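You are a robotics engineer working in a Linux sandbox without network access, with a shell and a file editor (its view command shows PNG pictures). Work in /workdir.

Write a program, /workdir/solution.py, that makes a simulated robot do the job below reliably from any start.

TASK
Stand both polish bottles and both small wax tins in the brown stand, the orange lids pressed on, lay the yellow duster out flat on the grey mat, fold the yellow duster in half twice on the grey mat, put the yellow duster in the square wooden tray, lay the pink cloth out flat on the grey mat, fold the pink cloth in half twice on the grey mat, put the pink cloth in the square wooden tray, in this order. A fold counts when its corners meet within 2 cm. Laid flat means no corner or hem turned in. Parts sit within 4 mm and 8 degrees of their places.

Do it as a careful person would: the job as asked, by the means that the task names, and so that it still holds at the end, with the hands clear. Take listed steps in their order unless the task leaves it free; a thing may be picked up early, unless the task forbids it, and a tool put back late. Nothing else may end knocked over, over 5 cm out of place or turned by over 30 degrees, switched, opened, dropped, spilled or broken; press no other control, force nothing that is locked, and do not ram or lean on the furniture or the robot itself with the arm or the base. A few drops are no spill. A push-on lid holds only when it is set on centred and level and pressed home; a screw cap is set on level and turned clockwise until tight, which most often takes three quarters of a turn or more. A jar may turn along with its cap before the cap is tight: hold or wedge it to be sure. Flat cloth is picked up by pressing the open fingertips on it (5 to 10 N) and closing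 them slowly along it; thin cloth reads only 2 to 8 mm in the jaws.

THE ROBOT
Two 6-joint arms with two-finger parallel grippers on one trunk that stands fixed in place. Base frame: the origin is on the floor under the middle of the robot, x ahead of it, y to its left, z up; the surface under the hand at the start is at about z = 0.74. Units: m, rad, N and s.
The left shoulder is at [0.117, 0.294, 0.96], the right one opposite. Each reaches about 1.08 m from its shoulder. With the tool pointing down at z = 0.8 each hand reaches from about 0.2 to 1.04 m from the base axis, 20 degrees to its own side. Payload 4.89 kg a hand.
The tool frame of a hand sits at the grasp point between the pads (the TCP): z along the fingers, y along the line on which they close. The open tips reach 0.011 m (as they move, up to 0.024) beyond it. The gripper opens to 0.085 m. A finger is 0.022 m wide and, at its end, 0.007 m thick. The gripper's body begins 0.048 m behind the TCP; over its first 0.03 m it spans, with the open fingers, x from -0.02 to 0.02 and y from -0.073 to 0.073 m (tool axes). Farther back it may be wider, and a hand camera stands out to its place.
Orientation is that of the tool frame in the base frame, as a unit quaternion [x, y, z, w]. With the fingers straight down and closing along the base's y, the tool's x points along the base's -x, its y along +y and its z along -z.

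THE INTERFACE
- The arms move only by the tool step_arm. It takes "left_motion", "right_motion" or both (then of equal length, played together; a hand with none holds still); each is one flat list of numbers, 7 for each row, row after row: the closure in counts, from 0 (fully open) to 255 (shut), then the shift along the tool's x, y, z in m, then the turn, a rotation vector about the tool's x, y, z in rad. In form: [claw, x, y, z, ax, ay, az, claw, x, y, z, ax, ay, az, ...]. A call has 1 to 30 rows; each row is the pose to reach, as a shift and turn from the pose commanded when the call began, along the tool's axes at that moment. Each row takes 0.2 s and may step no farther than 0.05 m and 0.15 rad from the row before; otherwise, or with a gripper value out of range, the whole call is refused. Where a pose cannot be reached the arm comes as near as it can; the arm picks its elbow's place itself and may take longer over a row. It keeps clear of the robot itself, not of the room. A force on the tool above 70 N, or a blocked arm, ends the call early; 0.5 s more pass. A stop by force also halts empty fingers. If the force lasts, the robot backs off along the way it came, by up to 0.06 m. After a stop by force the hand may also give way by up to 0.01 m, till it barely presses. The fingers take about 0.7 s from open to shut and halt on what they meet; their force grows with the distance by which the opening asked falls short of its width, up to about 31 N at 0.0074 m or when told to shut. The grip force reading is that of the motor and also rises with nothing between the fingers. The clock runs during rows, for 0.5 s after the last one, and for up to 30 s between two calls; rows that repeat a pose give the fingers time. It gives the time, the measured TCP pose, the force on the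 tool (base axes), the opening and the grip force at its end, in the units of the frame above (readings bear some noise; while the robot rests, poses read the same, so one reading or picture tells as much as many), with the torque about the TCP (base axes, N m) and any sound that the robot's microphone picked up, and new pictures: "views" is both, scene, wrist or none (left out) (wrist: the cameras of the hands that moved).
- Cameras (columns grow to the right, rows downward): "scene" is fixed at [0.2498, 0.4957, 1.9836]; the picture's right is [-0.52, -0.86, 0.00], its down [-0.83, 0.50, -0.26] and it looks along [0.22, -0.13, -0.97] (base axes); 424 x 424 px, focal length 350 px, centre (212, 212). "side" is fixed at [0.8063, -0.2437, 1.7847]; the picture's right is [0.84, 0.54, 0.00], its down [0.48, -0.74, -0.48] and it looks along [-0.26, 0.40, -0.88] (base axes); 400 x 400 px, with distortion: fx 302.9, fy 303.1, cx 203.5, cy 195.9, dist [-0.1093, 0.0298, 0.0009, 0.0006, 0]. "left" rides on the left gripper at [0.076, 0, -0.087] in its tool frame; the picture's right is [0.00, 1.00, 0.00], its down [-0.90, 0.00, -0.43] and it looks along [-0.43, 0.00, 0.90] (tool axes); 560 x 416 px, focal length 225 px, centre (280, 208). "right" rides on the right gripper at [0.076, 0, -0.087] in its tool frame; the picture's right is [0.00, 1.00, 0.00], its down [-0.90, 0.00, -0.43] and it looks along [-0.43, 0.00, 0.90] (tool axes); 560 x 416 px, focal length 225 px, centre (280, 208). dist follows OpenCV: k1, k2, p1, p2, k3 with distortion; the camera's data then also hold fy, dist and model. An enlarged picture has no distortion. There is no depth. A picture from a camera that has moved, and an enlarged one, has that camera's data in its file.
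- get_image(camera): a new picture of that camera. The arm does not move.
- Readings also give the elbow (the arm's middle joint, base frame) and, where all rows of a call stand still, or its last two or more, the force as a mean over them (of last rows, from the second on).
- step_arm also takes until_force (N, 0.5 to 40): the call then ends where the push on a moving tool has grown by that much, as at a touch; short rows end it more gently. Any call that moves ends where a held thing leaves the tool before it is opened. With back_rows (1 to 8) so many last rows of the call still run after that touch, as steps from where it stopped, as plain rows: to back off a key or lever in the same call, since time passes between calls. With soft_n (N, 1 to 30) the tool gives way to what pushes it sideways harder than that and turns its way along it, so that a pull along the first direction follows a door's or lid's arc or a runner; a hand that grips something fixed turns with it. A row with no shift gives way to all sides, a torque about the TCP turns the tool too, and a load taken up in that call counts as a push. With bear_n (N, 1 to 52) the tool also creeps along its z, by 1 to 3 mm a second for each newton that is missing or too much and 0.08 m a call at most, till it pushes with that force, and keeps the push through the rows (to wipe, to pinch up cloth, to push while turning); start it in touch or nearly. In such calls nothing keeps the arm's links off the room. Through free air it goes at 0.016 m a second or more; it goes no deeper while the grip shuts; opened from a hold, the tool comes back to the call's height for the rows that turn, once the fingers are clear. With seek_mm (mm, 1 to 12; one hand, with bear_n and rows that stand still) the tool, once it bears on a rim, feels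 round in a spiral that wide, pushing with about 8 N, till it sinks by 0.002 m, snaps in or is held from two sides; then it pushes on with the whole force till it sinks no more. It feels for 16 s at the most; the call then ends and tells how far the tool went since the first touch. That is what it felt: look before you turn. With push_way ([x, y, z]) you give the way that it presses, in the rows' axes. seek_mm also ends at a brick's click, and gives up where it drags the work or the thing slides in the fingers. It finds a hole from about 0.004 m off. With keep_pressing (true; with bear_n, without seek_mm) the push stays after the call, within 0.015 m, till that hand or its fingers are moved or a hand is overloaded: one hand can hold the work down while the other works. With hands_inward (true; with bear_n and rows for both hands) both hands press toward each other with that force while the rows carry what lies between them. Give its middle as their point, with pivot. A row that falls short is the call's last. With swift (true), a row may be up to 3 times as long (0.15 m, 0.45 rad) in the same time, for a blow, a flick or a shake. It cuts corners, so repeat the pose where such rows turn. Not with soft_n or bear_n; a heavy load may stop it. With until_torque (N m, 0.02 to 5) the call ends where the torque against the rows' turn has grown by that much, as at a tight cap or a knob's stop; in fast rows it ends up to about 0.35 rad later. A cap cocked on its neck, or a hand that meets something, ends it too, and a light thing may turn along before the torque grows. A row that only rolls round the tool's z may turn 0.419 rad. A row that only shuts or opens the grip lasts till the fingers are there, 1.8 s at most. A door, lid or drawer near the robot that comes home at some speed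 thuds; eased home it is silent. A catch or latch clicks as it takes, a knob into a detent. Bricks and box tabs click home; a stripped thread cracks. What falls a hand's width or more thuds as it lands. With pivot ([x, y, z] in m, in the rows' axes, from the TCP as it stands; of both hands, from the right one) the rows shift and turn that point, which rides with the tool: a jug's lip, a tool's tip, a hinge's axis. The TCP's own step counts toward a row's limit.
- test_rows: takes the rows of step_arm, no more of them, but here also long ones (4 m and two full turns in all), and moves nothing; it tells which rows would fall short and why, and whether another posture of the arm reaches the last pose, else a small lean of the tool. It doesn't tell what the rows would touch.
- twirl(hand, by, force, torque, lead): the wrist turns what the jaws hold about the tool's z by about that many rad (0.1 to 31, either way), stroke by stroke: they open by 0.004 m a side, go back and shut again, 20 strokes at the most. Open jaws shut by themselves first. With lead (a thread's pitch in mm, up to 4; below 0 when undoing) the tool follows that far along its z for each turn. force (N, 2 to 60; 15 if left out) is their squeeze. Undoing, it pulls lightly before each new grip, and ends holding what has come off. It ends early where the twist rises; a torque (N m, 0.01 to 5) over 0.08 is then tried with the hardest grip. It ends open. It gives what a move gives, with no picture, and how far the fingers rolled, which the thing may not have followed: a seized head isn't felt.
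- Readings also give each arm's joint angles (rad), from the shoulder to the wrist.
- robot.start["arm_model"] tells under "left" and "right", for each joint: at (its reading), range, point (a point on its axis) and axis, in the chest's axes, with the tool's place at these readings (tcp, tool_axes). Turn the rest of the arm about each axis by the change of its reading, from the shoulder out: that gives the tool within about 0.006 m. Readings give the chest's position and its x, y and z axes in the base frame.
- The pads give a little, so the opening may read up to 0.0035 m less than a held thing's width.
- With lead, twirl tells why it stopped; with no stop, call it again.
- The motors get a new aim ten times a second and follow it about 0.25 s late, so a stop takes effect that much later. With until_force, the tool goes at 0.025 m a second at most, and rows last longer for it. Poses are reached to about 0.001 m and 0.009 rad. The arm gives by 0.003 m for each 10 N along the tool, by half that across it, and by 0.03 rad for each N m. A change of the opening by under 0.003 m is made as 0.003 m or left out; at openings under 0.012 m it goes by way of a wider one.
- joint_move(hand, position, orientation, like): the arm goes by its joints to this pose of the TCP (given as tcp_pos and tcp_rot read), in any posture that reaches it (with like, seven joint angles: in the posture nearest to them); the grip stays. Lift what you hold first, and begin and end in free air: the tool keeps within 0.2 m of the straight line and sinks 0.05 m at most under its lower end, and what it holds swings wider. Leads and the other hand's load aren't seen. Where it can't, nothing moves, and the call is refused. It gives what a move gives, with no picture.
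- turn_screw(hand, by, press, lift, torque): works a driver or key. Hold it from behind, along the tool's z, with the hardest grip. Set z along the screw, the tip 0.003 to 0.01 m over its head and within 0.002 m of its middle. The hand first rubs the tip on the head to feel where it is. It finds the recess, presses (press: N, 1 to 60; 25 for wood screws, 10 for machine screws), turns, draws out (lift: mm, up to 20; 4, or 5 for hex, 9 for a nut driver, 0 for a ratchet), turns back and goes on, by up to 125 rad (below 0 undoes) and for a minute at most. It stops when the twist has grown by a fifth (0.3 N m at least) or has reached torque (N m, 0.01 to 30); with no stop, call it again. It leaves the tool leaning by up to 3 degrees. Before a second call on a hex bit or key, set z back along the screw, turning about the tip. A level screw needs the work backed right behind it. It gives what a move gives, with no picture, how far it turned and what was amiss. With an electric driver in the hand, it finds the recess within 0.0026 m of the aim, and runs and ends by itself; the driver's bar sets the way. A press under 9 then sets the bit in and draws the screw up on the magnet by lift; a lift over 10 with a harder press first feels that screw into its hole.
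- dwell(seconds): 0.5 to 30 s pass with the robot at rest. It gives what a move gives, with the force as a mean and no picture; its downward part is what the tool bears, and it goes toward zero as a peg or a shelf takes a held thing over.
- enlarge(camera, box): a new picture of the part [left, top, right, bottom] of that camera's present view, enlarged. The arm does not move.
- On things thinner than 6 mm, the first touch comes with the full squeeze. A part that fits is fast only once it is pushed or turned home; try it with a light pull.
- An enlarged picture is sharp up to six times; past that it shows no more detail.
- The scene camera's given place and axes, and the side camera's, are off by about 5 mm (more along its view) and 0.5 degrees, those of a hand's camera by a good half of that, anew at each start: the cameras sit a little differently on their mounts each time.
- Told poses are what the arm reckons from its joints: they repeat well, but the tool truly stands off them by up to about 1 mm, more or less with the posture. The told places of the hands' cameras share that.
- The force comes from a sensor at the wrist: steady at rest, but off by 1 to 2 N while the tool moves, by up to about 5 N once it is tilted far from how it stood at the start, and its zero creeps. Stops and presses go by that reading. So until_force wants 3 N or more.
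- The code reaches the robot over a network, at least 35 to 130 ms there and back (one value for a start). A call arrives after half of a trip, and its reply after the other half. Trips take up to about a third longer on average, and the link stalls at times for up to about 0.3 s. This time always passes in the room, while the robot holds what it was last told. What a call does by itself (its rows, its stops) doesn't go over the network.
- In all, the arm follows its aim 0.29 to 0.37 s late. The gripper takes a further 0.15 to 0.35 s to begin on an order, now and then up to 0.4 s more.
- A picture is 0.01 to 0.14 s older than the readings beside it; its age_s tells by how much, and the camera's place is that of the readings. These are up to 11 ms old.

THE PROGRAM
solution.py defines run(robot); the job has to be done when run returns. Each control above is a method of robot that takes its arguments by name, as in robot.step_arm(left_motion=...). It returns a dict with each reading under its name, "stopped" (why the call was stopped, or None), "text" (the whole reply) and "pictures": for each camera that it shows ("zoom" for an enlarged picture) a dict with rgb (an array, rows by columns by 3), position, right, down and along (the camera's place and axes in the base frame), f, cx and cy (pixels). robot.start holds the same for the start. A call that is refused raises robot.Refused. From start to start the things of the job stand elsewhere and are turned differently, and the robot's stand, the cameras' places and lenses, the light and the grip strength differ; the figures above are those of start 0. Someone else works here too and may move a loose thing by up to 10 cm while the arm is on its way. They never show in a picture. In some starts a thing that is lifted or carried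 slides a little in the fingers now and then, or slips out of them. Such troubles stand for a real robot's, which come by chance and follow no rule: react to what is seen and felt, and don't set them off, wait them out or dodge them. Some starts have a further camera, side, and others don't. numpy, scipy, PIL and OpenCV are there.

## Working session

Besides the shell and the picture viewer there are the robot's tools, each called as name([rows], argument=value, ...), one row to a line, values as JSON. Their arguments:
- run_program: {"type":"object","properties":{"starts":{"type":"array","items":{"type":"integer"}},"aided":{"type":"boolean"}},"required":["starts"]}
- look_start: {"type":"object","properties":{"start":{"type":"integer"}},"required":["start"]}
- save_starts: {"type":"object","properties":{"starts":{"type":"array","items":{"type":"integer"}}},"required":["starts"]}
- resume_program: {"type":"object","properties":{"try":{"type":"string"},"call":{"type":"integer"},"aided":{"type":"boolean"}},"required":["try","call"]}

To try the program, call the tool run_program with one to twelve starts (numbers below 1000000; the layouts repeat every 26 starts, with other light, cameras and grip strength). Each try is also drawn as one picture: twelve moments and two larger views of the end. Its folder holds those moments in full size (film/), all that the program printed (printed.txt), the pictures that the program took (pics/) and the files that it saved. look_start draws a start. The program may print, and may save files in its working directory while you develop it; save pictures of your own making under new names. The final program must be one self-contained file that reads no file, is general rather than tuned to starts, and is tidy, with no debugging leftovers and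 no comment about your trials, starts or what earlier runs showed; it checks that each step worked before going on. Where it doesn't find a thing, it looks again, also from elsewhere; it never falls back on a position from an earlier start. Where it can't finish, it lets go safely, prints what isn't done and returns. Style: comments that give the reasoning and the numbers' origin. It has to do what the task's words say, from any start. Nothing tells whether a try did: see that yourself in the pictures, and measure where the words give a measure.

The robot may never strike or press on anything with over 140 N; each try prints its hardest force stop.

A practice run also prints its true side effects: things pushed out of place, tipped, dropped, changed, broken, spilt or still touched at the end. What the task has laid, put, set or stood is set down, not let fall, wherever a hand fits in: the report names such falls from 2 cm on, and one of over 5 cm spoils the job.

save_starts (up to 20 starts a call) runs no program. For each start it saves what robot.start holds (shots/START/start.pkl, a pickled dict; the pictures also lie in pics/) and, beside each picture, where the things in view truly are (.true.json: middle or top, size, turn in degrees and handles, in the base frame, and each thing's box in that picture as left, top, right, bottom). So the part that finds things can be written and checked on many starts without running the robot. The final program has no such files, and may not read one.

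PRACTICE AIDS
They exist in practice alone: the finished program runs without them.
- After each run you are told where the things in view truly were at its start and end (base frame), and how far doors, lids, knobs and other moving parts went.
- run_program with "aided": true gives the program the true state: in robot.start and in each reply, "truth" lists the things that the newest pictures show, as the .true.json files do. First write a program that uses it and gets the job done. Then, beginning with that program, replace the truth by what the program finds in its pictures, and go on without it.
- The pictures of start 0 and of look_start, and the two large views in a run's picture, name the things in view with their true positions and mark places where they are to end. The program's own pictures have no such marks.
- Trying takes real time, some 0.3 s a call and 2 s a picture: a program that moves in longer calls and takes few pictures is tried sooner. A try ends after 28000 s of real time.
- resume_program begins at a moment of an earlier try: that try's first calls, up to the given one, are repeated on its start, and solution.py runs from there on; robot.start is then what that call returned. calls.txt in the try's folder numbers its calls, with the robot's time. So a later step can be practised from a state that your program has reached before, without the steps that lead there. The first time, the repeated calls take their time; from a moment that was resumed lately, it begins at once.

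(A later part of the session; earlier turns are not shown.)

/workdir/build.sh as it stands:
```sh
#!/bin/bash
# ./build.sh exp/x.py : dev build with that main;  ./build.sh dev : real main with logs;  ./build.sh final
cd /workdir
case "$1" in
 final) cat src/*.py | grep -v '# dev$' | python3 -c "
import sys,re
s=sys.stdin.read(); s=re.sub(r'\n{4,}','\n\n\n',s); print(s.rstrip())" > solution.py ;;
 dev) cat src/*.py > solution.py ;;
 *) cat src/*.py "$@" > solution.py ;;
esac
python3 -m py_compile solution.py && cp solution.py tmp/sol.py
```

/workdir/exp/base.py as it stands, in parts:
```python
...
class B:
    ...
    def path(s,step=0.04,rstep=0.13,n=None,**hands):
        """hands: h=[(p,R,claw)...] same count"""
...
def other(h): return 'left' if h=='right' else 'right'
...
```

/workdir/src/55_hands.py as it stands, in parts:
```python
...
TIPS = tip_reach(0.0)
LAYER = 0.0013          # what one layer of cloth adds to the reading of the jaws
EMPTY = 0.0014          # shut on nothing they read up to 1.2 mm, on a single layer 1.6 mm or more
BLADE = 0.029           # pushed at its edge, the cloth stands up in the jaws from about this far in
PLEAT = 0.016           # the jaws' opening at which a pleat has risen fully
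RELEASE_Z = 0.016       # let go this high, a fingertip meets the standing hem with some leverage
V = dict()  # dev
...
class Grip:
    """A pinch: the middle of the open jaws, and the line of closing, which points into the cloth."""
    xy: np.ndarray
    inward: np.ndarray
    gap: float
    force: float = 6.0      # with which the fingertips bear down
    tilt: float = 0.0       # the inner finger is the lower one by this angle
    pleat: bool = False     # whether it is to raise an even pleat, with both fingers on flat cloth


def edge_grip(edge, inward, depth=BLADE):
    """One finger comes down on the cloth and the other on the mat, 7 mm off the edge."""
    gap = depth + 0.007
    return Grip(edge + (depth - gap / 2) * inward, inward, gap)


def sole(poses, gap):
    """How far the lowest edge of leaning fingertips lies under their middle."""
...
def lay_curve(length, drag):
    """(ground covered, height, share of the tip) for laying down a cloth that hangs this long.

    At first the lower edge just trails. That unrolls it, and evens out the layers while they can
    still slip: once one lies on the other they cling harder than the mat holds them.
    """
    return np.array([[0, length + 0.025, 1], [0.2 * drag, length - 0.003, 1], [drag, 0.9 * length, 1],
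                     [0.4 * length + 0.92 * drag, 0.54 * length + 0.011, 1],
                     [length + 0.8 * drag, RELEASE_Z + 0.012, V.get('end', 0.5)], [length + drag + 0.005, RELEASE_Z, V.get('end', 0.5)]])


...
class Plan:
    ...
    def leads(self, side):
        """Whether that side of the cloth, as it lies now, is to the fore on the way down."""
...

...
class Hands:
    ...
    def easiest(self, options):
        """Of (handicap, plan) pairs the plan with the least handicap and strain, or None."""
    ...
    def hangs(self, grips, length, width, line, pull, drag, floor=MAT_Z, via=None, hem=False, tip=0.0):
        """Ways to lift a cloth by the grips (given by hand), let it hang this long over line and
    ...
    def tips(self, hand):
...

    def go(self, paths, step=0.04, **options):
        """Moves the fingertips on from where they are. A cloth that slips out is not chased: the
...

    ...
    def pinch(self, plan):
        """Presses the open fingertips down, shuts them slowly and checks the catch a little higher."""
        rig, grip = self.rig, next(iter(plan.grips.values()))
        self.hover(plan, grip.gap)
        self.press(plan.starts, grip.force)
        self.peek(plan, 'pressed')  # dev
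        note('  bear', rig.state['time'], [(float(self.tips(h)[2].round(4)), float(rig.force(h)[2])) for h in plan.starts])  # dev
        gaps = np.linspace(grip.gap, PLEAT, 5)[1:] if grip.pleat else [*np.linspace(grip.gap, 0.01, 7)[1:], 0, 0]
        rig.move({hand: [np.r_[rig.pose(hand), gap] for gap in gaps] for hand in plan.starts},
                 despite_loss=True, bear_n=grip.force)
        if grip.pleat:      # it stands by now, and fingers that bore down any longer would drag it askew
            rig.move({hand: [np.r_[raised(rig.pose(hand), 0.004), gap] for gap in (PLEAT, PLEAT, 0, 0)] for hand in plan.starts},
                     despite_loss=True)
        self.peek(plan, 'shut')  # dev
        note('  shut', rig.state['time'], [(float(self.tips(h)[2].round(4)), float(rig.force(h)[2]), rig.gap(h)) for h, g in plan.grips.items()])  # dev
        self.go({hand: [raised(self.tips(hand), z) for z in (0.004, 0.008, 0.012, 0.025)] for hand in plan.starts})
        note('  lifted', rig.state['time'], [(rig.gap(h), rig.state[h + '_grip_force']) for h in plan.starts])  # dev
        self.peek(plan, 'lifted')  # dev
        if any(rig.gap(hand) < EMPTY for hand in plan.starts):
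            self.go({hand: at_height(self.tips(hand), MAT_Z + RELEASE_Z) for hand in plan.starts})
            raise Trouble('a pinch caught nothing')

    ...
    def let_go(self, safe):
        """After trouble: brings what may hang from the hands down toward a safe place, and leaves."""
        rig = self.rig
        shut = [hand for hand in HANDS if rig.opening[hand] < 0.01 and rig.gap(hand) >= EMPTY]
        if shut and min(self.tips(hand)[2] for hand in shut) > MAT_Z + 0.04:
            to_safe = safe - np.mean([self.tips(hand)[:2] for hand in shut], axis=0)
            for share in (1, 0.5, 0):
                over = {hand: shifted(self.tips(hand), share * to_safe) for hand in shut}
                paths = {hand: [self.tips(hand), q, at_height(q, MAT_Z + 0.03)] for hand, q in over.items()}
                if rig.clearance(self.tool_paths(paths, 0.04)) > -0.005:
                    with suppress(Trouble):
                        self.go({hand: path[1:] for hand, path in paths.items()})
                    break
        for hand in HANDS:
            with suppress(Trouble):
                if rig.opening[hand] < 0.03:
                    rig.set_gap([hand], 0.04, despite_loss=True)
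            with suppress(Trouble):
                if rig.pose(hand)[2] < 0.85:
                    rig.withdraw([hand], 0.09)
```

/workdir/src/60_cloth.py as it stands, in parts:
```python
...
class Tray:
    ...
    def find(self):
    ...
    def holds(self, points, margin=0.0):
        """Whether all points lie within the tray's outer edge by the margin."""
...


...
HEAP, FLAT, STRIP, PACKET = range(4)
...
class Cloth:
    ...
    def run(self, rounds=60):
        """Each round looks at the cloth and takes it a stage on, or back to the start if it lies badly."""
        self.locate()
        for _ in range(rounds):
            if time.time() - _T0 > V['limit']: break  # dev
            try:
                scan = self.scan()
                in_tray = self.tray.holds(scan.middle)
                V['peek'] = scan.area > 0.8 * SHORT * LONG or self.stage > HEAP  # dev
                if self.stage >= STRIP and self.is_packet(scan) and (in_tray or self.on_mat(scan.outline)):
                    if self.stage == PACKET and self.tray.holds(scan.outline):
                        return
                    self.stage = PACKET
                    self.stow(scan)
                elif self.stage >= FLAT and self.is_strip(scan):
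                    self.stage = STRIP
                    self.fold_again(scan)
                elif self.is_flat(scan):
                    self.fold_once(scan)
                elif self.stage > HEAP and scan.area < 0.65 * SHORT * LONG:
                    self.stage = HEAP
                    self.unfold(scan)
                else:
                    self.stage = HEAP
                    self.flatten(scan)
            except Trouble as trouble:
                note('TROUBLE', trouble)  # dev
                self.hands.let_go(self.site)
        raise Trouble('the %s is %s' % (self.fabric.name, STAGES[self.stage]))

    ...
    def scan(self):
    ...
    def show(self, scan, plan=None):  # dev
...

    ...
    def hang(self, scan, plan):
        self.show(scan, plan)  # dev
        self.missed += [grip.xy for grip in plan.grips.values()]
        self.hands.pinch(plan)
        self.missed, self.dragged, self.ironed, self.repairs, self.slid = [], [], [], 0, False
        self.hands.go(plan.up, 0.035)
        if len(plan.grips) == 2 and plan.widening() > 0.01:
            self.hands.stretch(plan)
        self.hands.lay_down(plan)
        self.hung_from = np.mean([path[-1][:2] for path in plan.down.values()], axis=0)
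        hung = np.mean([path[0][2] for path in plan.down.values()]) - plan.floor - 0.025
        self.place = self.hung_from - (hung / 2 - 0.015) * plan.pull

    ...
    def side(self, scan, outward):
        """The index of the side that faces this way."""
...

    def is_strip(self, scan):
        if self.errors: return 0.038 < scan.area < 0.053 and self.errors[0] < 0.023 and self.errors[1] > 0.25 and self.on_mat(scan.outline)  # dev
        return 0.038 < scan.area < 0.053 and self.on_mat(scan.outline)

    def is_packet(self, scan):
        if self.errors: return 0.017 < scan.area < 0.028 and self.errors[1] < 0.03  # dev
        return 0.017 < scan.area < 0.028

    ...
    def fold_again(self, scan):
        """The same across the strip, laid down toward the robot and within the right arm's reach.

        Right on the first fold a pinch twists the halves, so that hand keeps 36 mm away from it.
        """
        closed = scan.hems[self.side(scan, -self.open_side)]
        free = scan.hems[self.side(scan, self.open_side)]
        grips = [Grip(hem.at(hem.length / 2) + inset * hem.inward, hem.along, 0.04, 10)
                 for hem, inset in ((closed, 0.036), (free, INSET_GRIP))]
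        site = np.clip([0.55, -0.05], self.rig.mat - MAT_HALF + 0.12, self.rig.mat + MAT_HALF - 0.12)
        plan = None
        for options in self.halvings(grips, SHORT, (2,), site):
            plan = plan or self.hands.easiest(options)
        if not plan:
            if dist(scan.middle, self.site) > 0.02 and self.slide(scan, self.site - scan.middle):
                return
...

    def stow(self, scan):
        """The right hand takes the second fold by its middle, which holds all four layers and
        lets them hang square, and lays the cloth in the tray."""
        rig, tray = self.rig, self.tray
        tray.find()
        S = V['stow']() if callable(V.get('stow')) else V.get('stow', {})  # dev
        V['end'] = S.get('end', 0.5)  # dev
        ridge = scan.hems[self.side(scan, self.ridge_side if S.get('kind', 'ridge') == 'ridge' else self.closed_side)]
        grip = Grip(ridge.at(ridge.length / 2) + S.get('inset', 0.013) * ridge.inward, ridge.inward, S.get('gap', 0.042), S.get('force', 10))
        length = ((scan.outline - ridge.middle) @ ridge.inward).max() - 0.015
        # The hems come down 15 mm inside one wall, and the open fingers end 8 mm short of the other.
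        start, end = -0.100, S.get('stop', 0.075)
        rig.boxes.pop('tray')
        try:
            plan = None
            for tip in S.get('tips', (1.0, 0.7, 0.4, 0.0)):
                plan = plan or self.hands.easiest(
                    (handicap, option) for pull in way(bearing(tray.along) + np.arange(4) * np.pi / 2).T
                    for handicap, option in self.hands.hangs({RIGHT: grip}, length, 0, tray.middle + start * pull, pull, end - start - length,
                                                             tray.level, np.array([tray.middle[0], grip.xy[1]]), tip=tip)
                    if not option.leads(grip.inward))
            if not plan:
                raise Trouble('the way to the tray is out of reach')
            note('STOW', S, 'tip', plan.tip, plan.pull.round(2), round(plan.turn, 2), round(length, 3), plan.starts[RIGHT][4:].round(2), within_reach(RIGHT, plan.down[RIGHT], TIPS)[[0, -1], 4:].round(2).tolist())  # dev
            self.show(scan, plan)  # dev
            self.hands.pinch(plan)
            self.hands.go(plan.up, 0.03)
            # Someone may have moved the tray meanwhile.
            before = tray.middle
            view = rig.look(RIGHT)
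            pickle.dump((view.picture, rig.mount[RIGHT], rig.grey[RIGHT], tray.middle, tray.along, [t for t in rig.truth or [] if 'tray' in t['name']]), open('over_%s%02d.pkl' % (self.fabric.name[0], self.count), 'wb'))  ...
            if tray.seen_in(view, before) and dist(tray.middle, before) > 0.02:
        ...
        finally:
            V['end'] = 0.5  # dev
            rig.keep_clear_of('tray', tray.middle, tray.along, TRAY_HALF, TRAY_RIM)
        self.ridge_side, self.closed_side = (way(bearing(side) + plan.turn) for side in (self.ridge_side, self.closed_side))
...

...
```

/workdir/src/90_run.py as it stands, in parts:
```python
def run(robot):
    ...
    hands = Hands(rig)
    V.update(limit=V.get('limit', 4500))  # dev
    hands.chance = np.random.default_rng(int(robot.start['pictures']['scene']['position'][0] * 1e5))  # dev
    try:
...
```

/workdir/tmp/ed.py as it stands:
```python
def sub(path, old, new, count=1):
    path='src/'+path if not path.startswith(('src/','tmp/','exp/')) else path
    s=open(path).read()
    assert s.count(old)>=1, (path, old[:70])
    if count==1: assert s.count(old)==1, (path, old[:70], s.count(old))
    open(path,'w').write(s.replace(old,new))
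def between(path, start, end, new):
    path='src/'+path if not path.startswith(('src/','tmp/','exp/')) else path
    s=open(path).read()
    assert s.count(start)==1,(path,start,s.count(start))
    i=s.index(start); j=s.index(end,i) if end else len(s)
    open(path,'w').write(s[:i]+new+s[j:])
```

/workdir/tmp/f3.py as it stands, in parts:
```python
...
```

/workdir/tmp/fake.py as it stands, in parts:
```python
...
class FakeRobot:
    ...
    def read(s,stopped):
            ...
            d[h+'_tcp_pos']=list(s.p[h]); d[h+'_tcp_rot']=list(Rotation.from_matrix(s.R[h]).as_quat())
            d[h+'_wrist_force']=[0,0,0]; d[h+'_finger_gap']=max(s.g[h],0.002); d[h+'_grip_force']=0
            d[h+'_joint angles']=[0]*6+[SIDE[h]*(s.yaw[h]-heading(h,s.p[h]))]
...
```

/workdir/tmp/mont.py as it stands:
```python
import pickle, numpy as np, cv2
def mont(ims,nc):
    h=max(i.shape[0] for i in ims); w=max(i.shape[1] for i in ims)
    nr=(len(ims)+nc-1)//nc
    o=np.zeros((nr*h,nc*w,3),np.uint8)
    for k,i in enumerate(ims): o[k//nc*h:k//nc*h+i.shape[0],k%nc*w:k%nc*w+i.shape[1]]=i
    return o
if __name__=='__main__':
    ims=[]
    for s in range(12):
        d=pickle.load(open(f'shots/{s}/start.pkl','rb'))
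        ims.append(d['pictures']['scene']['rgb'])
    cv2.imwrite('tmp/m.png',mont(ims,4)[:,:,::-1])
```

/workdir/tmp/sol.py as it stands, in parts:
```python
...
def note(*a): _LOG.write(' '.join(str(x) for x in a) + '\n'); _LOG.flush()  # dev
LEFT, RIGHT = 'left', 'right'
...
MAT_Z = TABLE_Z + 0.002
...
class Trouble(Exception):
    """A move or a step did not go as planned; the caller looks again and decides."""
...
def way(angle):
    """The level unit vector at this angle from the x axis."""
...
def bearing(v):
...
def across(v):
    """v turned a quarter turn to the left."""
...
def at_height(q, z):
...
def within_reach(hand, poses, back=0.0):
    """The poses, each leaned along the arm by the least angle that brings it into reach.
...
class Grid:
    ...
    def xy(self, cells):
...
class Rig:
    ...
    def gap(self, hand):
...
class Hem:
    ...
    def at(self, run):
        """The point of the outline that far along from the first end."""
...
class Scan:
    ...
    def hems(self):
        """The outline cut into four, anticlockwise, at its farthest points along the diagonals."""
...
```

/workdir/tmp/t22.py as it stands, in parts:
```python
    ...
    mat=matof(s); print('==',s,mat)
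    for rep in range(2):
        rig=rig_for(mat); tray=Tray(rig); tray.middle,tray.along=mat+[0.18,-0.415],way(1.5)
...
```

View /workdir/tmp/m.png

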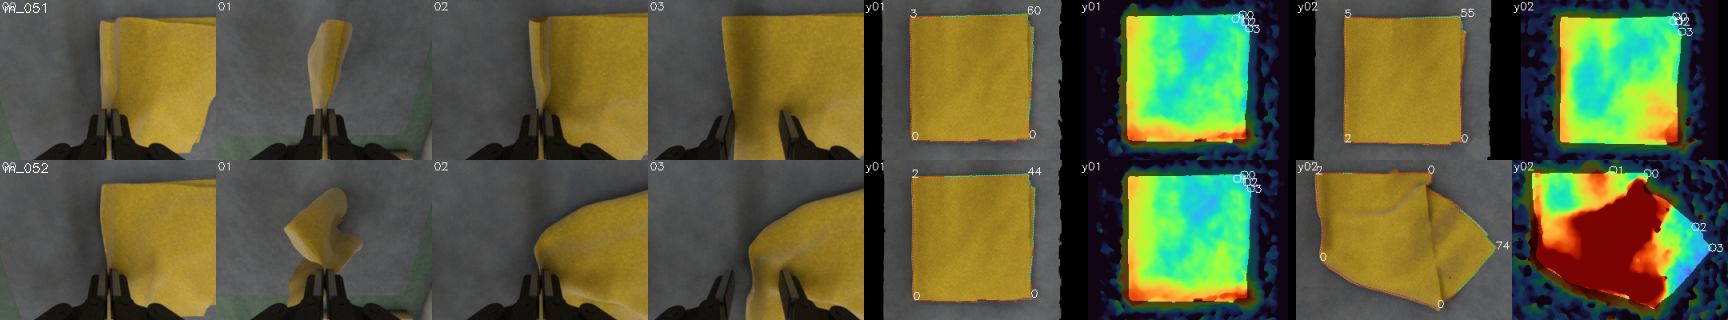

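```bash
cd /workdir
cat tmp/ls.py; python3 tmp/ls.py 037 | cut -c1-900
```

```text
import sys,re,glob,os
ds=[os.path.basename(d) for a in sys.argv[1:] for d in sorted(glob.glob(f'runs/{a}*' if '_' not in a else f'runs/{a}'),key=lambda d:int(d.split('start')[1].split('_')[0]))]
for d in ds:
    out=[]
    for l in open(f'runs/{d}/log.txt'):
        l=l.strip().replace('np.float64','').replace('array',''); w=l.split()
        if l.startswith('scan'):
            m=re.search(r'open (\S+) e1 (\d+) e2 (\d+)',l)
            if m: out.append(f'{w[2]}:'+(f'E2={m[3]}' if int(m[3])<90 and float(m[1])<0.35 and out and re.match('FOLD2|STOW',out[-1]) else f'E1={m[2]}/{m[3]}' if out and re.match('FOLD|STOW',out[-1]) else m[1].lstrip('0')))
            else: out.append(f'{w[2]}:a{float(w[6])/0.0914:.2f}')
        elif l.startswith('CLOTH'): out.append('\n   '+w[1]+' '+''.join(re.findall(r": '?([\w.]+)",l)).replace('True','T').replace('False','F'))
        elif l.startswith('PAIR'): out.append('P'+('W' if 'True' in l else '')+('f' if 'flip' in l else ''))
        elif l.startswith('ONE'): out.append('O')
        elif l.startswith(('FOLD','STOW')): out.append(w[0]+w[1][:1])
        elif l.startswith(('DRAG','SMOOTH','FLAT','UNFOLD','PARTSFAILED','DONE','NUDGE','IRON','RIGHTEN','UNDONE')): out.append(w[0])
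        elif l.startswith(('TROUBLE','FAILED')): out.append('!'+l[8:48].replace('stopped in row','row').replace('the held thing left the tool','LEFT').replace('a pinch caught nothing','miss').replace(' ','_'))
        elif l.startswith('end'): out.append('end %.0f/%.0f'%(float(w[1]),float(w[2])))
        elif l.startswith('parts done'): out.append('parts %.0f/%.0f'%(float(w[2]),float(w[3])))
    print(d,' '.join(x for x in out if x))
037_start106 parts 256/379 
   yellow  1:.24 O 2:.40 P !a_hand_fell_short_of_its_pose !a_hand_fell_short_of_its_pose !a_hand_fell_short_of_its_pose !a_hand_fell_short_of_its_pose !a_hand_fell_short_of_its_pose !a_hand_fell_short_of_its_pose !a_hand_fell_short_of_its_pose !a_hand_fell_short_of_its_pose !a_hand_fell_short_of_its_pose !a_hand_fell_short_of_its_pose !a_hand_fell_short_of_its_pose !a_hand_fell_short_of_its_pose !a_hand_fell_short_of_its_pose !a_hand_fell_short_of_its_pose !a_hand_fell_short_of_its_pose !a_hand_fell_short_of_its_pose !a_hand_fell_short_of_its_pose !a_hand_fell_short_of_its_pose !a_hand_fell_short_of_its_pose !a_hand_fell_short_of_its_pose !a_hand_fell_short_of_its_pose !a_hand_fell_short_of_its_pose !a_hand_fell_short_of_its_pose !a_hand_fell_short_of_its_pose !a_hand_fell_short_of_its_pose !a_hand_fell_short_of_its_pose !a_hand_fell_short_of_its_pose !a_hand_fell_short_of_its_pose !a_ha
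037_start108 parts 266/384 
   yellow  1:.19 O 2:.31 P 3:.90 DRAG 4:.98 FOLD10 5:E1=11/299 FOLD20 6:E2=22 STOW[ 7:E2=40 UNFOLD 
   pink  1:.26 O 2:.33 P 3:.78 DRAG 4:.78 IRON IRON IRON IRON 5:.82 IRON IRON IRON 6:.87 DRAG 7:.89 DRAG 8:.88 IRON IRON IRON IRON 9:.90 IRON IRON 10:.89 PW !miss 11:.89 Pf 12:.88 DRAG 13:.94 IRON IRON IRON IRON 14:.94 PW 15:.93 DRAG 16:.94 IRON IRON IRON IRON 17:.93 PW 18:.93 DRAG 19:.94 IRON IRON IRON IRON 20:.92 PWf 21:.97 DRAG IRON 22:.98 FOLD10 23:E1=26/297 UNFOLD 24:.50 Pf 25:.53 NUDGE 26:.52 PWf !miss 27:.52 Pf !miss 28:.51 Pf !miss 29:.52 Pf !miss 30:.52 Pf !miss 31:.53 Pf !miss 32:.50 Pf 33:.43 Pf 34:.76 DRAG 35:.79 DRAG 36:.81 IRON IRON IRON IRON IRON !he_pink_cloth_is_not_laid_flat end 2084/4580
037_start109 parts 275/376 
   yellow  1:.21 O 2:.62 Pf 3:.85 DRAG 4:.85 IRON IRON IRON IRON 5:.95 DRAG 6:.96 IRON 7:.98 FOLD10 8:E1=12/300 FOLD20 9:E1=77/132 UNFOLD O 10:.51 P 11:.95 DRAG 12:.97 DRAG 13:.98 IRON IRON 14:.97 P 15:.96 DRAG 16:.98 DRAG 17:.98 IRON IRON 18:.98 Pf 19:.95 DRAG 20:.94 DRAG 21:.95 DRAG 22:.96 IRON IRON IRON IRON IRON 23:.97 DRAG 24:.96 IRON 25:.97 FOLD10 26:E1=30/317 UNFOLD 27:.48 Pf 28:.96 DRAG 29:.97 IRON 30:.97 NUDGE 31:.97 DRAG 32:.95 IRON IRON 33:.96 DRAG 34:.99 PW 35:1.00 DRAG 36:.98 DRAG 37:1.00 IRON IRON 38:.97 FOLD10 39:E1=27/321 UNFOLD 40:.98 DRAG 41:.97 IRON 42:.99 FOLD10 43:E1=9/299 FOLD20 44:E2=85 UNFOLD O 45:.32 P 46:.73 P 47:.98 DRAG 48:.99 DRAG 49:.99 IRON IRON 50:.98 PW !he_yellow_duster_is_not_laid_flat end 2218/4539
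037_start110 !the_tin_has_been_moved parts 276/399 
   yellow  1:.16 O 2:.43 P 3:.65 Pf 4:.82 DRAG 5:.90 DRAG 6:.90 NUDGE 7:.90 IRON IRON IRON 8:.88 PW 9:.99 FOLD10 10:E1=19/314 FOLD20 11:E2=74 UNFOLD O 12:.72 PW 13:.99 FOLD10 14:E1=26/314 UNFOLD 15:.50 PW 16:.98 DRAG 17:.98 FOLD10 18:E1=18/298 FOLD20 19:E2=63 UNFOLD O 20:.53 NUDGE 21:.55 Pf 22:.63 PW 23:.97 DRAG 24:.96 DRAG 25:.97 IRON 26:.97 NUDGE 27:.98 FOLD10 28:E1=23/317 UNFOLD 29:.98 FOLD10 30:E1=26/303 UNFOLD 31:.48 NUDGE 32:.47 PW 33:.52 NUDGE 34:.50 Pf 35:.51 P 36:.88 DRAG 37:.90 DRAG 38:.90 IRON IRON IRON 39:.96 DRAG 40:.99 IRON 41:.98 NUDGE 42:.96 IRON 43:.98 FOLD10 44:E1=20/283 FOLD20 !he_yellow_duster_is_folded_only_once end 1969/4535
037_start111 parts 270/360 
   yellow  1:.18 O 2:.26 O 3:.24 O 4:.31 P 5:.50 P 6:.94 DRAG 7:.97 DRAG 8:.97 DRAG 9:.96 IRON 10:.97 FOLD10 11:E1=11/318 FOLD20 12:E1=42/126 UNFOLD O 13:.45 P 14:.95 DRAG 15:.98 FOLD10 16:E1=22/319 FOLD20 17:E2=59 UNFOLD O !miss 18:.26 P !miss 19:.26 O 20:.26 P 21:.79 DRAG 22:.83 DRAG 23:.87 DRAG 24:.88 IRON IRON IRON IRON IRON 25:.87 DRAG 26:.88 PW 27:.98 DRAG 28:.99 IRON 29:.99 PWf 30:.97 DRAG 31:.97 DRAG 32:.97 IRON IRON 33:.98 PW 34:.96 DRAG 35:.97 IRON 36:.97 PW 37:.99 DRAG 38:.98 IRON 39:.98 PWf 40:.96 DRAG 41:.97 DRAG 42:.97 IRON IRON 43:.97 PW 44:.99 DRAG 45:.98 IRON 46:.98 IRON 47:.98 PW 48:.98 DRAG 49:.97 IRON 50:.97 PWf 51:.99 FOLD10 52:E1=15/294 FOLD20 !he_yellow_duster_is_folded_only_once end 2170/4586
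037_start112 parts 295/454 
   yellow  1:.19 O 2:.38 NUDGE 3:.38 PW 4:.42 P 5:.98 DRAG 6:.98 DRAG 7:1.00 IRON 8:1.00 FOLD10 9:E1=17/301 FOLD20 10:E1=26/91 UNFOLD O 11:.39 P 12:.84 Pf 13:.95 DRAG 14:.96 IRON IRON 15:.96 DRAG 16:.96 IRON 17:.97 PW 18:.98 DRAG 19:.98 IRON 20:.98 FOLD10 21:E1=14/299 FOLD20 22:E2=59 UNFOLD O 23:.45 P 24:.98 IRON 25:.98 FOLD10 26:E1=12/297 FOLD20 27:E2=56 UNFOLD O !miss 28:.25 O 29:.34 NUDGE 30:.34 Pf 31:.65 PW 32:.52 Pf 33:.92 DRAG 34:.93 IRON IRON IRON 35:.97 DRAG 36:.97 IRON 37:.97 DRAG 38:.96 IRON 39:.97 FOLD10 40:E1=26/313 UNFOLD 41:.50 P 42:.49 P 43:.49 P !he_yellow_duster_is_not_laid_flat end 1897/4502
037_start113 parts 261/385 
   yellow  1:.19 O 2:.18 O 3:.45 PW 4:.98 FOLD10 5:E1=11/300 FOLD20 6:E2=53 UNFOLD O 7:.54 P 8:.80 P 9:.97 DRAG 10:.98 DRAG 11:.98 IRON 12:.98 IRON 13:.98 DRAG 14:.99 IRON 15:.99 IRON 16:.99 PW 17:.99 DRAG 18:.98 DRAG 19:.99 IRON 20:.99 PWf 21:.97 IRON 22:.97 DRAG 23:.97 IRON 24:.97 DRAG 25:.99 IRON 26:.99 FOLD10 27:E1=24/296 UNFOLD 28:.98 DRAG 29:.98 DRAG 30:.99 IRON 31:.99 FOLD10 32:E1=33/293 UNFOLD 33:.50 Pf 34:.48 PWf !miss 35:.47 NUDGE 36:.47 Pf !miss 37:.46 Pf 38:1.00 DRAG 39:1.00 DRAG 40:.99 IRON IRON 41:.99 FOLD10 42:E1=24/318 UNFOLD 43:.98 DRAG 44:.98 DRAG 45:1.00 IRON IRON 46:1.00 FOLD10 47:E1=30/299 UNFOLD 48:.51 NUDGE 49:.51 PWf 50:.63 Pf !miss !he_yellow_duster_is_not_laid_flat end 2021/4548
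037_start114 parts 255/355 
   yellow  1:.18 O 2:.49 P !miss 3:.50 NUDGE 4:.49 P 5:.64 P 6:.96 DRAG 7:.99 DRAG 8:.98 IRON 9:.98 FOLD10 10:E1=31/314 UNFOLD 11:.52 PW 12:.99 DRAG 13:.98 IRON 14:.97 PW 15:.98 DRAG 16:1.00 IRON 17:1.00 PWf 18:.97 DRAG 19:.97 DRAG 20:.97 IRON 21:.97 IRON 22:.98 PW 23:.96 DRAG 24:.96 DRAG 25:.96 IRON 26:.96 FOLD10 27:E1=25/293 UNFOLD 28:1.00 FOLD10 29:E1=21/299 FOLD20 30:E2=58 UNFOLD O 31:.39 NUDGE 32:.39 P !a_hand_fell_short_of_its_pose !a_hand_fell_short_of_its_pose !a_hand_fell_short_of_its_pose !a_hand_fell_short_of_its_pose !a_hand_fell_short_of_its_pose !a_hand_fell_short_of_its_pose !a_hand_fell_short_of_its_pose !a_hand_fell_short_of_its_pose !a_hand_fell_short_of_its_pose !a_hand_fell_short_of_its_pose !a_hand_fell_short_of_its_pose !a_hand_fell_short_of_its_pose !a_hand_fell_short_of_its_pose !a_hand_fell_short_of_its_pose !a_hand_fell_short_of_its_pose !a_hand_fell_short_of_it
037_start115 parts 307/430 
   yellow  1:.18 O 2:.32 P 3:.75 PW 4:1.00 FOLD10 5:E1=16/322 FOLD20 6:E1=70/120 UNFOLD O 7:.51 P 8:.85 DRAG 9:.98 FOLD10 10:E1=10/301 FOLD20 11:E2=33 UNFOLD O 12:.31 O 13:.36 P 14:.39 PW 15:.98 FOLD10 16:E1=26/316 UNFOLD 17:.98 FOLD10 18:E1=24/318 UNFOLD 19:.97 DRAG 20:.98 FOLD10 21:E1=38/316 UNFOLD 22:.52 PW 23:.98 DRAG 24:1.00 IRON 25:.99 IRON 26:.99 P 27:.98 DRAG 28:.99 IRON 29:.99 FOLD10 30:E1=63/315 UNFOLD 31:.54 PW 32:.57 P 33:.58 NUDGE 34:.57 P 35:.94 DRAG 36:.96 DRAG 37:.96 IRON 38:.96 DRAG 39:.97 DRAG 40:.98 Pf 41:.97 DRAG 42:.96 DRAG 43:.96 DRAG !he_yellow_duster_is_not_laid_flat end 1990/4533
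037_start116 !the_tin_is_not_where_it_was parts 286/410 
   yellow  1:.18 O 2:.28 O 3:.42 PW 4:.90 DRAG 5:.97 FOLD10 6:E1=11/300 FOLD20 7:E2=56 UNFOLD O 8:.36 P !miss 9:.36 P 10:.65 P 11:.94 DRAG 12:.97 NUDGE 13:.98 IRON 14:.98 FOLD10 15:E1=14/296 FOLD20 16:E2=31 UNFOLD O 17:.35 O 18:.64 P 19:.86 DRAG 20:.96 DRAG 21:.95 IRON IRON IRON 22:.94 P 23:.95 DRAG 24:.96 DRAG 25:.95 IRON IRON IRON 26:.95 Pf 27:.96 DRAG 28:.95 DRAG 29:.96 IRON IRON IRON 30:.97 IRON 31:.98 IRON 32:.98 Pf 33:.96 DRAG 34:.95 DRAG 35:.96 DRAG 36:.96 IRON IRON IRON 37:.95 DRAG 38:.97 IRON 39:.97 P 40:.96 DRAG 41:.97 DRAG 42:.96 IRON IRON 43:.95 P 44:.98 DRAG 45:.98 IRON IRON 46:.97 Pf 47:.98 DRAG !he_yellow_duster_is_not_laid_flat end 2101/4537
037_start117 !the_tin_has_been_moved parts 287/387 
   yellow  1:.17 O 2:.30 P 3:.76 PW 4:1.00 FOLD10 5:E1=18/298 FOLD20 6:E2=81 UNFOLD O 7:.39 P 8:.99 FOLD10 9:E1=51/297 UNFOLD 10:.99 DRAG 11:.98 IRON 12:.99 IRON 13:.99 NUDGE 14:.99 FOLD10 15:E1=37/328 UNFOLD 16:.54 P 17:.80 P 18:.98 DRAG 19:.97 IRON 20:.97 IRON 21:.97 IRON IRON 22:.97 PW 23:1.00 DRAG 24:.98 IRON IRON 25:.97 PWf 26:.99 DRAG 27:.98 IRON 28:.98 DRAG 29:.98 FOLD10 30:E1=27/292 UNFOLD 31:.99 DRAG 32:1.00 FOLD10 33:E1=21/316 FOLD20 34:E1=47/91 UNFOLD O 35:.42 Pf 36:.64 Pf 37:.98 DRAG 38:.98 FOLD10 39:E1=24/291 UNFOLD 40:.51 Pf 41:.50 NUDGE 42:.67 Pf 43:.91 DRAG 44:.96 DRAG 45:.94 IRON IRON IRON !he_yellow_duster_is_not_laid_flat end 2078/4517
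037_start118 !the_tin_has_been_moved parts 273/364 
   yellow  1:.18 O 2:.26 P 3:.53 P 4:.96 DRAG 5:.98 IRON 6:.98 FOLD10 7:E1=13/315 FOLD20 8:E2=33 UNFOLD O 9:.45 PW 10:.52 PW 11:.59 P 12:.79 DRAG 13:.82 IRON IRON IRON IRON 14:.85 PW !miss 15:.84 Pf 16:.86 DRAG 17:.87 DRAG 18:.92 DRAG 19:.91 IRON IRON IRON 20:.96 DRAG 21:.98 IRON 22:.98 FOLD10 23:E1=16/298 FOLD20 24:E2=31 UNFOLD O 25:.55 PWf 26:.72 Pf 27:.90 DRAG 28:.90 DRAG 29:.90 IRON IRON IRON 30:.99 FOLD10 31:E1=16/315 FOLD20 32:E2=34 UNFOLD O 33:.43 PWf 34:.60 PWf 35:.43 Pf 36:.50 Pf 37:.90 DRAG 38:.95 DRAG 39:.95 DRAG 40:.95 IRON IRON 41:.97 DRAG 42:.96 DRAG 43:.97 IRON 44:.98 PW 45:.98 DRAG 46:.99 IRON 47:.99 P !he_yellow_duster_is_not_laid_flat end 2105/4569
```

```bash
cd /workdir && cat tmp/sv.py; python3 tmp/sv.py 6 0.6 b 037_start111:y6-10 037_start112:y5-8 037_start114:y6-8
```

```text
"""sv.py ncols scale mode dir:a-b ...   (mode p photo, h height, b both)"""
import sys,glob,cv2,numpy as np,os
sys.path.insert(0,'tmp')
from mont import mont
nc=int(sys.argv[1]); sc=float(sys.argv[2]); mode=sys.argv[3]; ims=[]
for a in sys.argv[4:]:
    d,_,r=a.partition(':')
    fs=sorted(glob.glob(f'runs/{d}/scan_*.png'),key=lambda f:(os.path.basename(f)[5]!='y',f))
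    if r:
        keep=[]
        for part in r.split(','):
            pre=part[0] if part[0] in 'yp' else ''; part=part[len(pre):]
            lo,_,hi=part.partition('-'); keep+=[f for f in fs if int(lo)<=int(f[-6:-4])<=int(hi or lo) and os.path.basename(f)[5:].startswith(pre)]
        fs=keep
    for f in fs:
        im=cv2.imread(f); n=im.shape[1]; c=int(os.environ.get('CROP',45))
        p,h=im[c:n-c,c:n-c],im[n+c:2*n-c,c:n-c]
        im={'p':p,'h':h,'b':np.vstack([p,h])}[mode]
        im=cv2.resize(im,None,fx=sc,fy=sc,interpolation=cv2.INTER_AREA if sc<1 else cv2.INTER_CUBIC)
        cv2.putText(im,d.split('start')[1]+':'+f[-7:-4],(3,12),0,0.42,(255,255,255),1); ims.append(im)
cv2.imwrite('tmp/m.png',mont(ims,nc))
```

View /workdir/tmp/m.png

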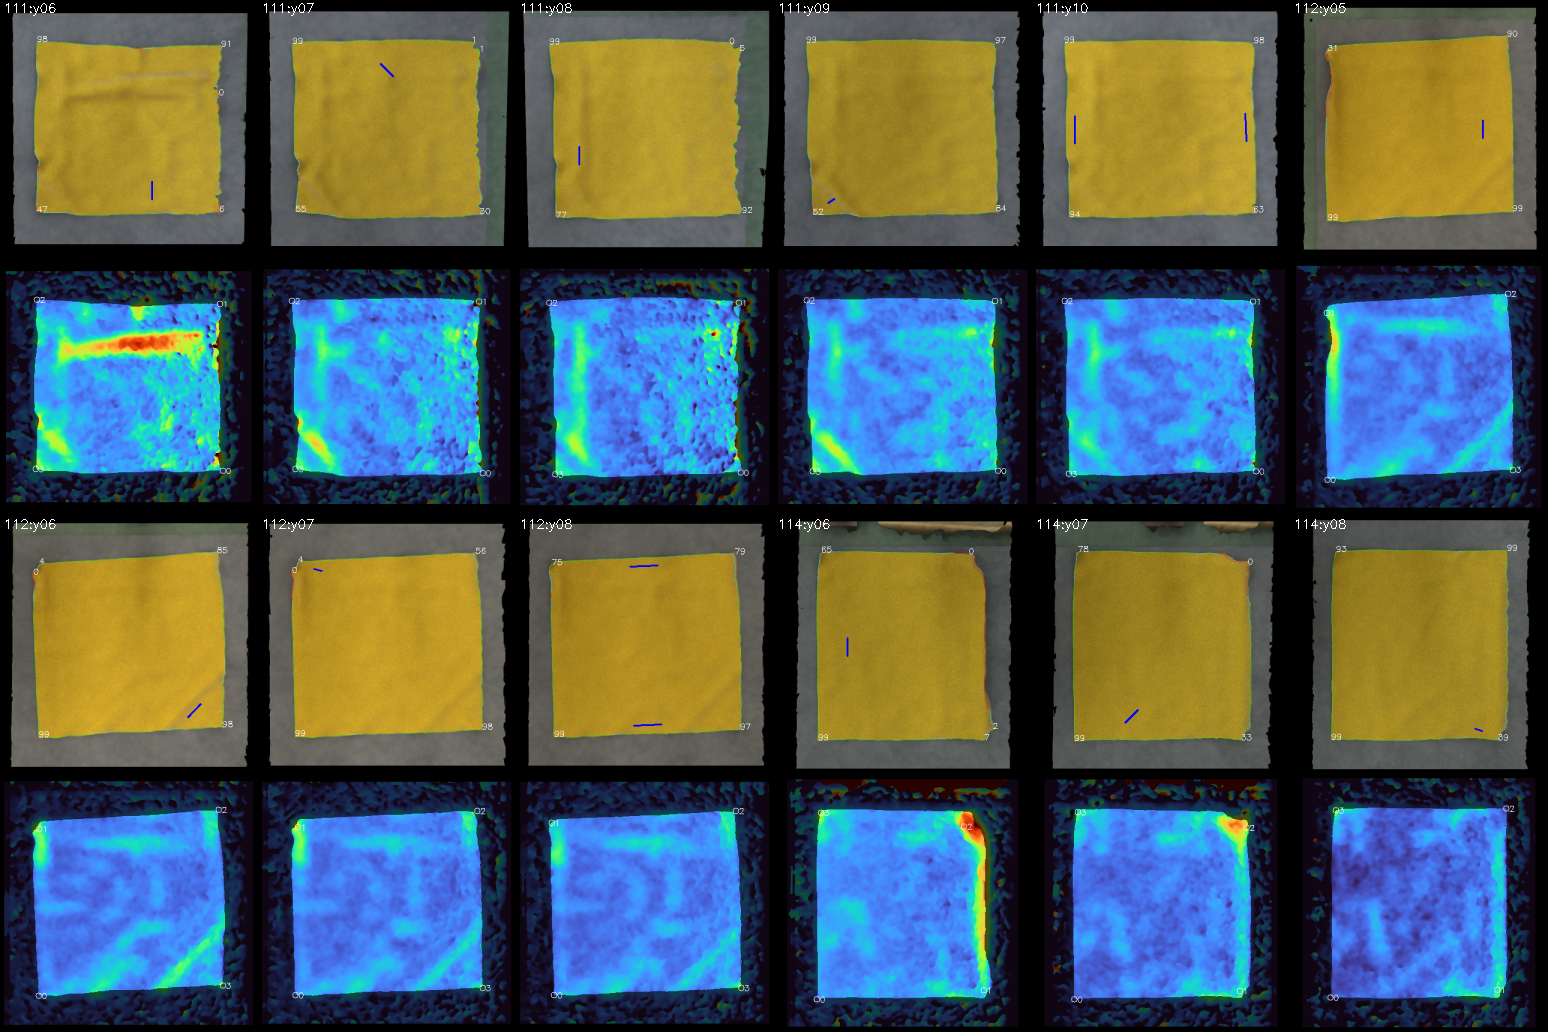

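```bash
cd /workdir && python3 - <<'EOF'
import sys; sys.path.insert(0,'tmp')
from ed import *
between('60_cloth.py', "    def stow(self", "            self.show(scan, plan)  # dev\n            self.hands.pinch(plan)\n            self.hands.go(plan.up, 0.03)", '''    def stow(self, scan):
        """The right hand takes the second fold by its middle, and lays the cloth in the tray.

        Pinched 26 mm deep, the fold stands up in the jaws with all four layers, and they hang
        square. 8 mm less catches the outer layer alone; 8 mm more bunches them.
        """
        rig, tray = self.rig, self.tray
        tray.find()
        ridge = scan.hems[self.side(scan, self.ridge_side)]
        depth = 0.026 + 0.002 * len(self.missed)
        depth += float(self.hands.chance.choice([-0.001, 0.002]))  # dev
        grip = edge_grip(ridge.at(ridge.length / 2), ridge.inward, depth, tilt=-0.08, layers=4)
        length = ((scan.outline - ridge.middle) @ ridge.inward).max() - 0.015
        # The hems come down 15 mm inside one wall, and the open fingers end 8 mm short of the other.
        start, end = -0.100, 0.078

        def options():
            for pull in way(bearing(tray.along) + np.arange(4) * np.pi / 2).T:
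                for handicap, plan in self.hands.hangs({RIGHT: grip}, length, 0, tray.middle + start * pull, pull, end - start - length,
                                                       tray.level, np.array([tray.middle[0], grip.xy[1]])):
                    if not plan.leads(grip.inward):     # a hand that leans sideways would hold the cloth askew
                        yield handicap + 3 * np.abs(within_reach(RIGHT, plan.down[RIGHT], TIPS)[:, 4:] @ across(pull)).max(), plan

        rig.boxes.pop('tray')
        try:
            plan = self.hands.easiest(options())
            if not plan:
                raise Trouble('the way to the tray is out of reach')
            note('STOW', round(depth, 3), plan.pull.round(2), round(plan.turn, 2), round(length, 3), plan.starts[RIGHT][4:].round(2), within_reach(RIGHT, plan.up[RIGHT], TIPS)[:, 4:].round(2).max(axis=0), within_reach(RIGHT, plan.down[RIGHT], TIPS)[[0, -1], 4:].round(2).tolist())  # dev
            self.missed.append(grip.xy)
''')
sub('60_cloth.py', "            V['end'] = 0.5  # dev\n", "")
sub('55_hands.py', "V.get('end', 0.5)], [length + drag + 0.005, RELEASE_Z, V.get('end', 0.5)]])", "0.5], [length + drag + 0.005, RELEASE_Z, 0.5]])")
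sub('55_hands.py', "    pleat: bool = False ", "    layers: int = 1         # that it has to catch\n    pleat: bool = False ")
sub('55_hands.py', '''def edge_grip(edge, inward, depth=BLADE):''', '''def edge_grip(edge, inward, depth=BLADE, **options):''')
sub('55_hands.py', '''inward, inward, gap)


def sole''', '''inward, inward, gap, **options)


def sole''')
sub('55_hands.py', '''        if any(rig.gap(hand) < EMPTY for hand in plan.starts):
            self.go({hand: at_height(self.tips(hand), MAT_Z + RELEASE_Z) for hand in plan.starts})
            raise Trouble('a pinch caught nothing')''', '''        if any(rig.gap(hand) < LEAST[grip.layers] for hand in plan.starts):
            self.go({hand: at_height(self.tips(hand), MAT_Z + RELEASE_Z) for hand in plan.starts})
            raise Trouble('a pinch caught too little')''')
sub('55_hands.py', '''LAYER = 0.0013          # what one layer of cloth adds to the reading of the jaws
EMPTY = 0.0014          # shut on nothing they read up to 1.2 mm, on a single layer 1.6 mm or more
''', '''# Shut on nothing the jaws read up to 1.2 mm; on one layer from 1.6, on two 2.3, on four 3.2 mm.
LEAST = {1: 0.0014, 4: 0.0026}
''')
sub('55_hands.py', "rig.gap(hand) >= EMPTY]", "rig.gap(hand) >= LEAST[1]]")
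sub('60_cloth.py', "self.errors[0] < 0.023 and", "self.errors[0] < 0.035 and")
sub('60_cloth.py', "return 0.017 < scan.area < 0.028 and self.errors[1] < 0.03  # dev", "return self.tray.holds(scan.middle) or 0.017 < scan.area < 0.028 and self.errors[1] < 0.05  # dev")
sub('60_cloth.py', "if self.stage == PACKET and self.tray.holds(scan.outline):", "if self.stage == PACKET and in_tray:")
sub('60_cloth.py', "hem.along, 0.04, 10)\n", "hem.along, 0.04, 10)\n")
sub('90_run.py', "V.get('limit', 4500)", "V.get('limit', 3300)")
EOF
grep -n "LAYER\|EMPTY" src/*.py; ./build.sh dev; export PYTHONPATH=$PYTHONPATH:tmp; sed -i 's/for rep in range(2)/for rep in range(1)/; s/s.g\[h\],0.002)/s.g[h],0.004)/' tmp/t22.py tmp/fake.py;  python3 tmp/t22.py 0 1 2 4 6 7 8 18 19 23 2>&1 | sed -e 's/  */ /g' -e 's/.*STOW/STOW/'; python3 tmp/t42.py 0 2>&1 | tail -5 | cut -c1-300
```

```text
== 0 [0.605 0.405]
STOW 0.025 [0.07 1. ] -1.64 0.131 [ 0.08 -0. ] [0.03 0.03] [[0.0, 0.0], [0.0, 0.0]] 1.2s
== 1 [0.755 0.205]
STOW 0.025 [0.07 1. ] -1.64 0.131 [ 0.08 -0. ] [0.06 0.01] [[0.0, 0.0], [0.1, 0.02]] 1.4s
== 2 [0.555 0.505]
STOW 0.028 [0.07 1. ] -1.64 0.131 [0.08 0. ] [0.17 0.17] [[0.0, 0.0], [0.0, 0.0]] 3.3s
== 4 [0.855 0.005]
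STOW 0.028 [0.07 1. ] -1.64 0.131 [ 0.08 -0. ] [0.35 0.02] [[0.33, -0.08], [0.32, -0.01]] 1.6s
== 6 [0.705 0.405]
STOW 0.028 [0.07 1. ] -1.64 0.131 [ 0.08 -0. ] [0.22 0.13] [[0.0, 0.0], [0.22, 0.09]] 1.2s
== 7 [0.655 0.005]
STOW 0.028 [0.07 1. ] -1.64 0.131 [0.08 0. ] [-0. -0.] [[0.0, 0.0], [0.0, 0.0]] 1.3s
== 8 [0.655 0.455]
STOW 0.025 [-1. 0.07] -0.07 0.131 [0.08 0. ] [0.42 0.23] [[0.36, 0.13], [0.0, 0.0]] 1.2s
== 18 [0.705 0.355]
STOW 0.025 [0.07 1. ] -1.64 0.131 [0.08 0. ] [0.13 0.07] [[0.0, 0.0], [0.13, 0.05]] 1.1s
== 19 [0.505 0.355]
STOW 0.028 [0.07 1. ] -1.64 0.131 [0.08 0. ] [-0. -0.] [[0.0, 0.0], [0.0, 0.0]] 1.8s
== 23 [0.705 0.055]
STOW 0.028 [-1. 0.07] -0.07 0.131 [0.08 0. ] [0.2 0. ] [[0.16, -0.01], [0.0, 0.0]] 1.4s
Traceback (most recent call last):
  File "/workdir/tmp/t42.py", line 7, in <module>
    keys=sorted(f for f in D if f.startswith('024')); random.seed(int(sys.argv[2])); random.shuffle(keys)
                                                                      ~~~~~~~~^^^
IndexError: list index out of range
```

```bash
cd /workdir && sed -i 's/yield handicap + 3 \* np.abs(within_reach/yield handicap + 6 * np.abs(within_reach/' src/60_cloth.py && ./build.sh dev && export PYTHONPATH=$PYTHONPATH:tmp && python3 tmp/t22.py 1 4 6 18 2>&1 | sed -e 's/  */ /g' -e 's/.*STOW/STOW/'; python3 tmp/t42.py 6 1 2>&1 | tail -7 | cut -c1-200
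```

```text
== 1 [0.755 0.205]
STOW 0.025 [0.07 1. ] -1.64 0.131 [ 0.08 -0. ] [0.06 0.01] [[0.0, 0.0], [0.1, 0.02]] 1.4s
== 4 [0.855 0.005]
STOW 0.028 [-1. 0.07] -0.07 0.131 [ 0.08 -0. ] [0.89 0.04] [[0.87, -0.11], [0.0, 0.0]] 1.7s
== 6 [0.705 0.405]
STOW 0.028 [-1. 0.07] -0.07 0.131 [ 0.08 -0. ] [0.5 0.22] [[0.46, 0.13], [0.0, 0.0]] 1.1s
== 18 [0.705 0.355]
STOW 0.025 [0.07 1. ] -1.64 0.131 [0.08 0. ] [0.13 0.07] [[0.0, 0.0], [0.13, 0.05]] 1.1s
Traceback (most recent call last):
  File "/workdir/tmp/t42.py", line 6, in <module>
    k=int(sys.argv[1]); D.update(pickle.load(open(f'tmp/flat{k}.pkl','rb')))
                                             ~~~~^^^^^^^^^^^^^^^^^^^^^^^^^
FileNotFoundError: [Errno 2] No such file or directory: 'tmp/flat6.pkl'
```

```bash
cd /workdir && export PYTHONPATH=$PYTHONPATH:tmp; python3 tmp/t42.py 0 1 2>&1 | tail -4 | cut -c1-200
```

```text
  File "/workdir/tmp/t42.py", line 8, in <module>
    for f in keys[:int(sys.argv[3])]:
                       ~~~~~~~~^^^
IndexError: list index out of range
```

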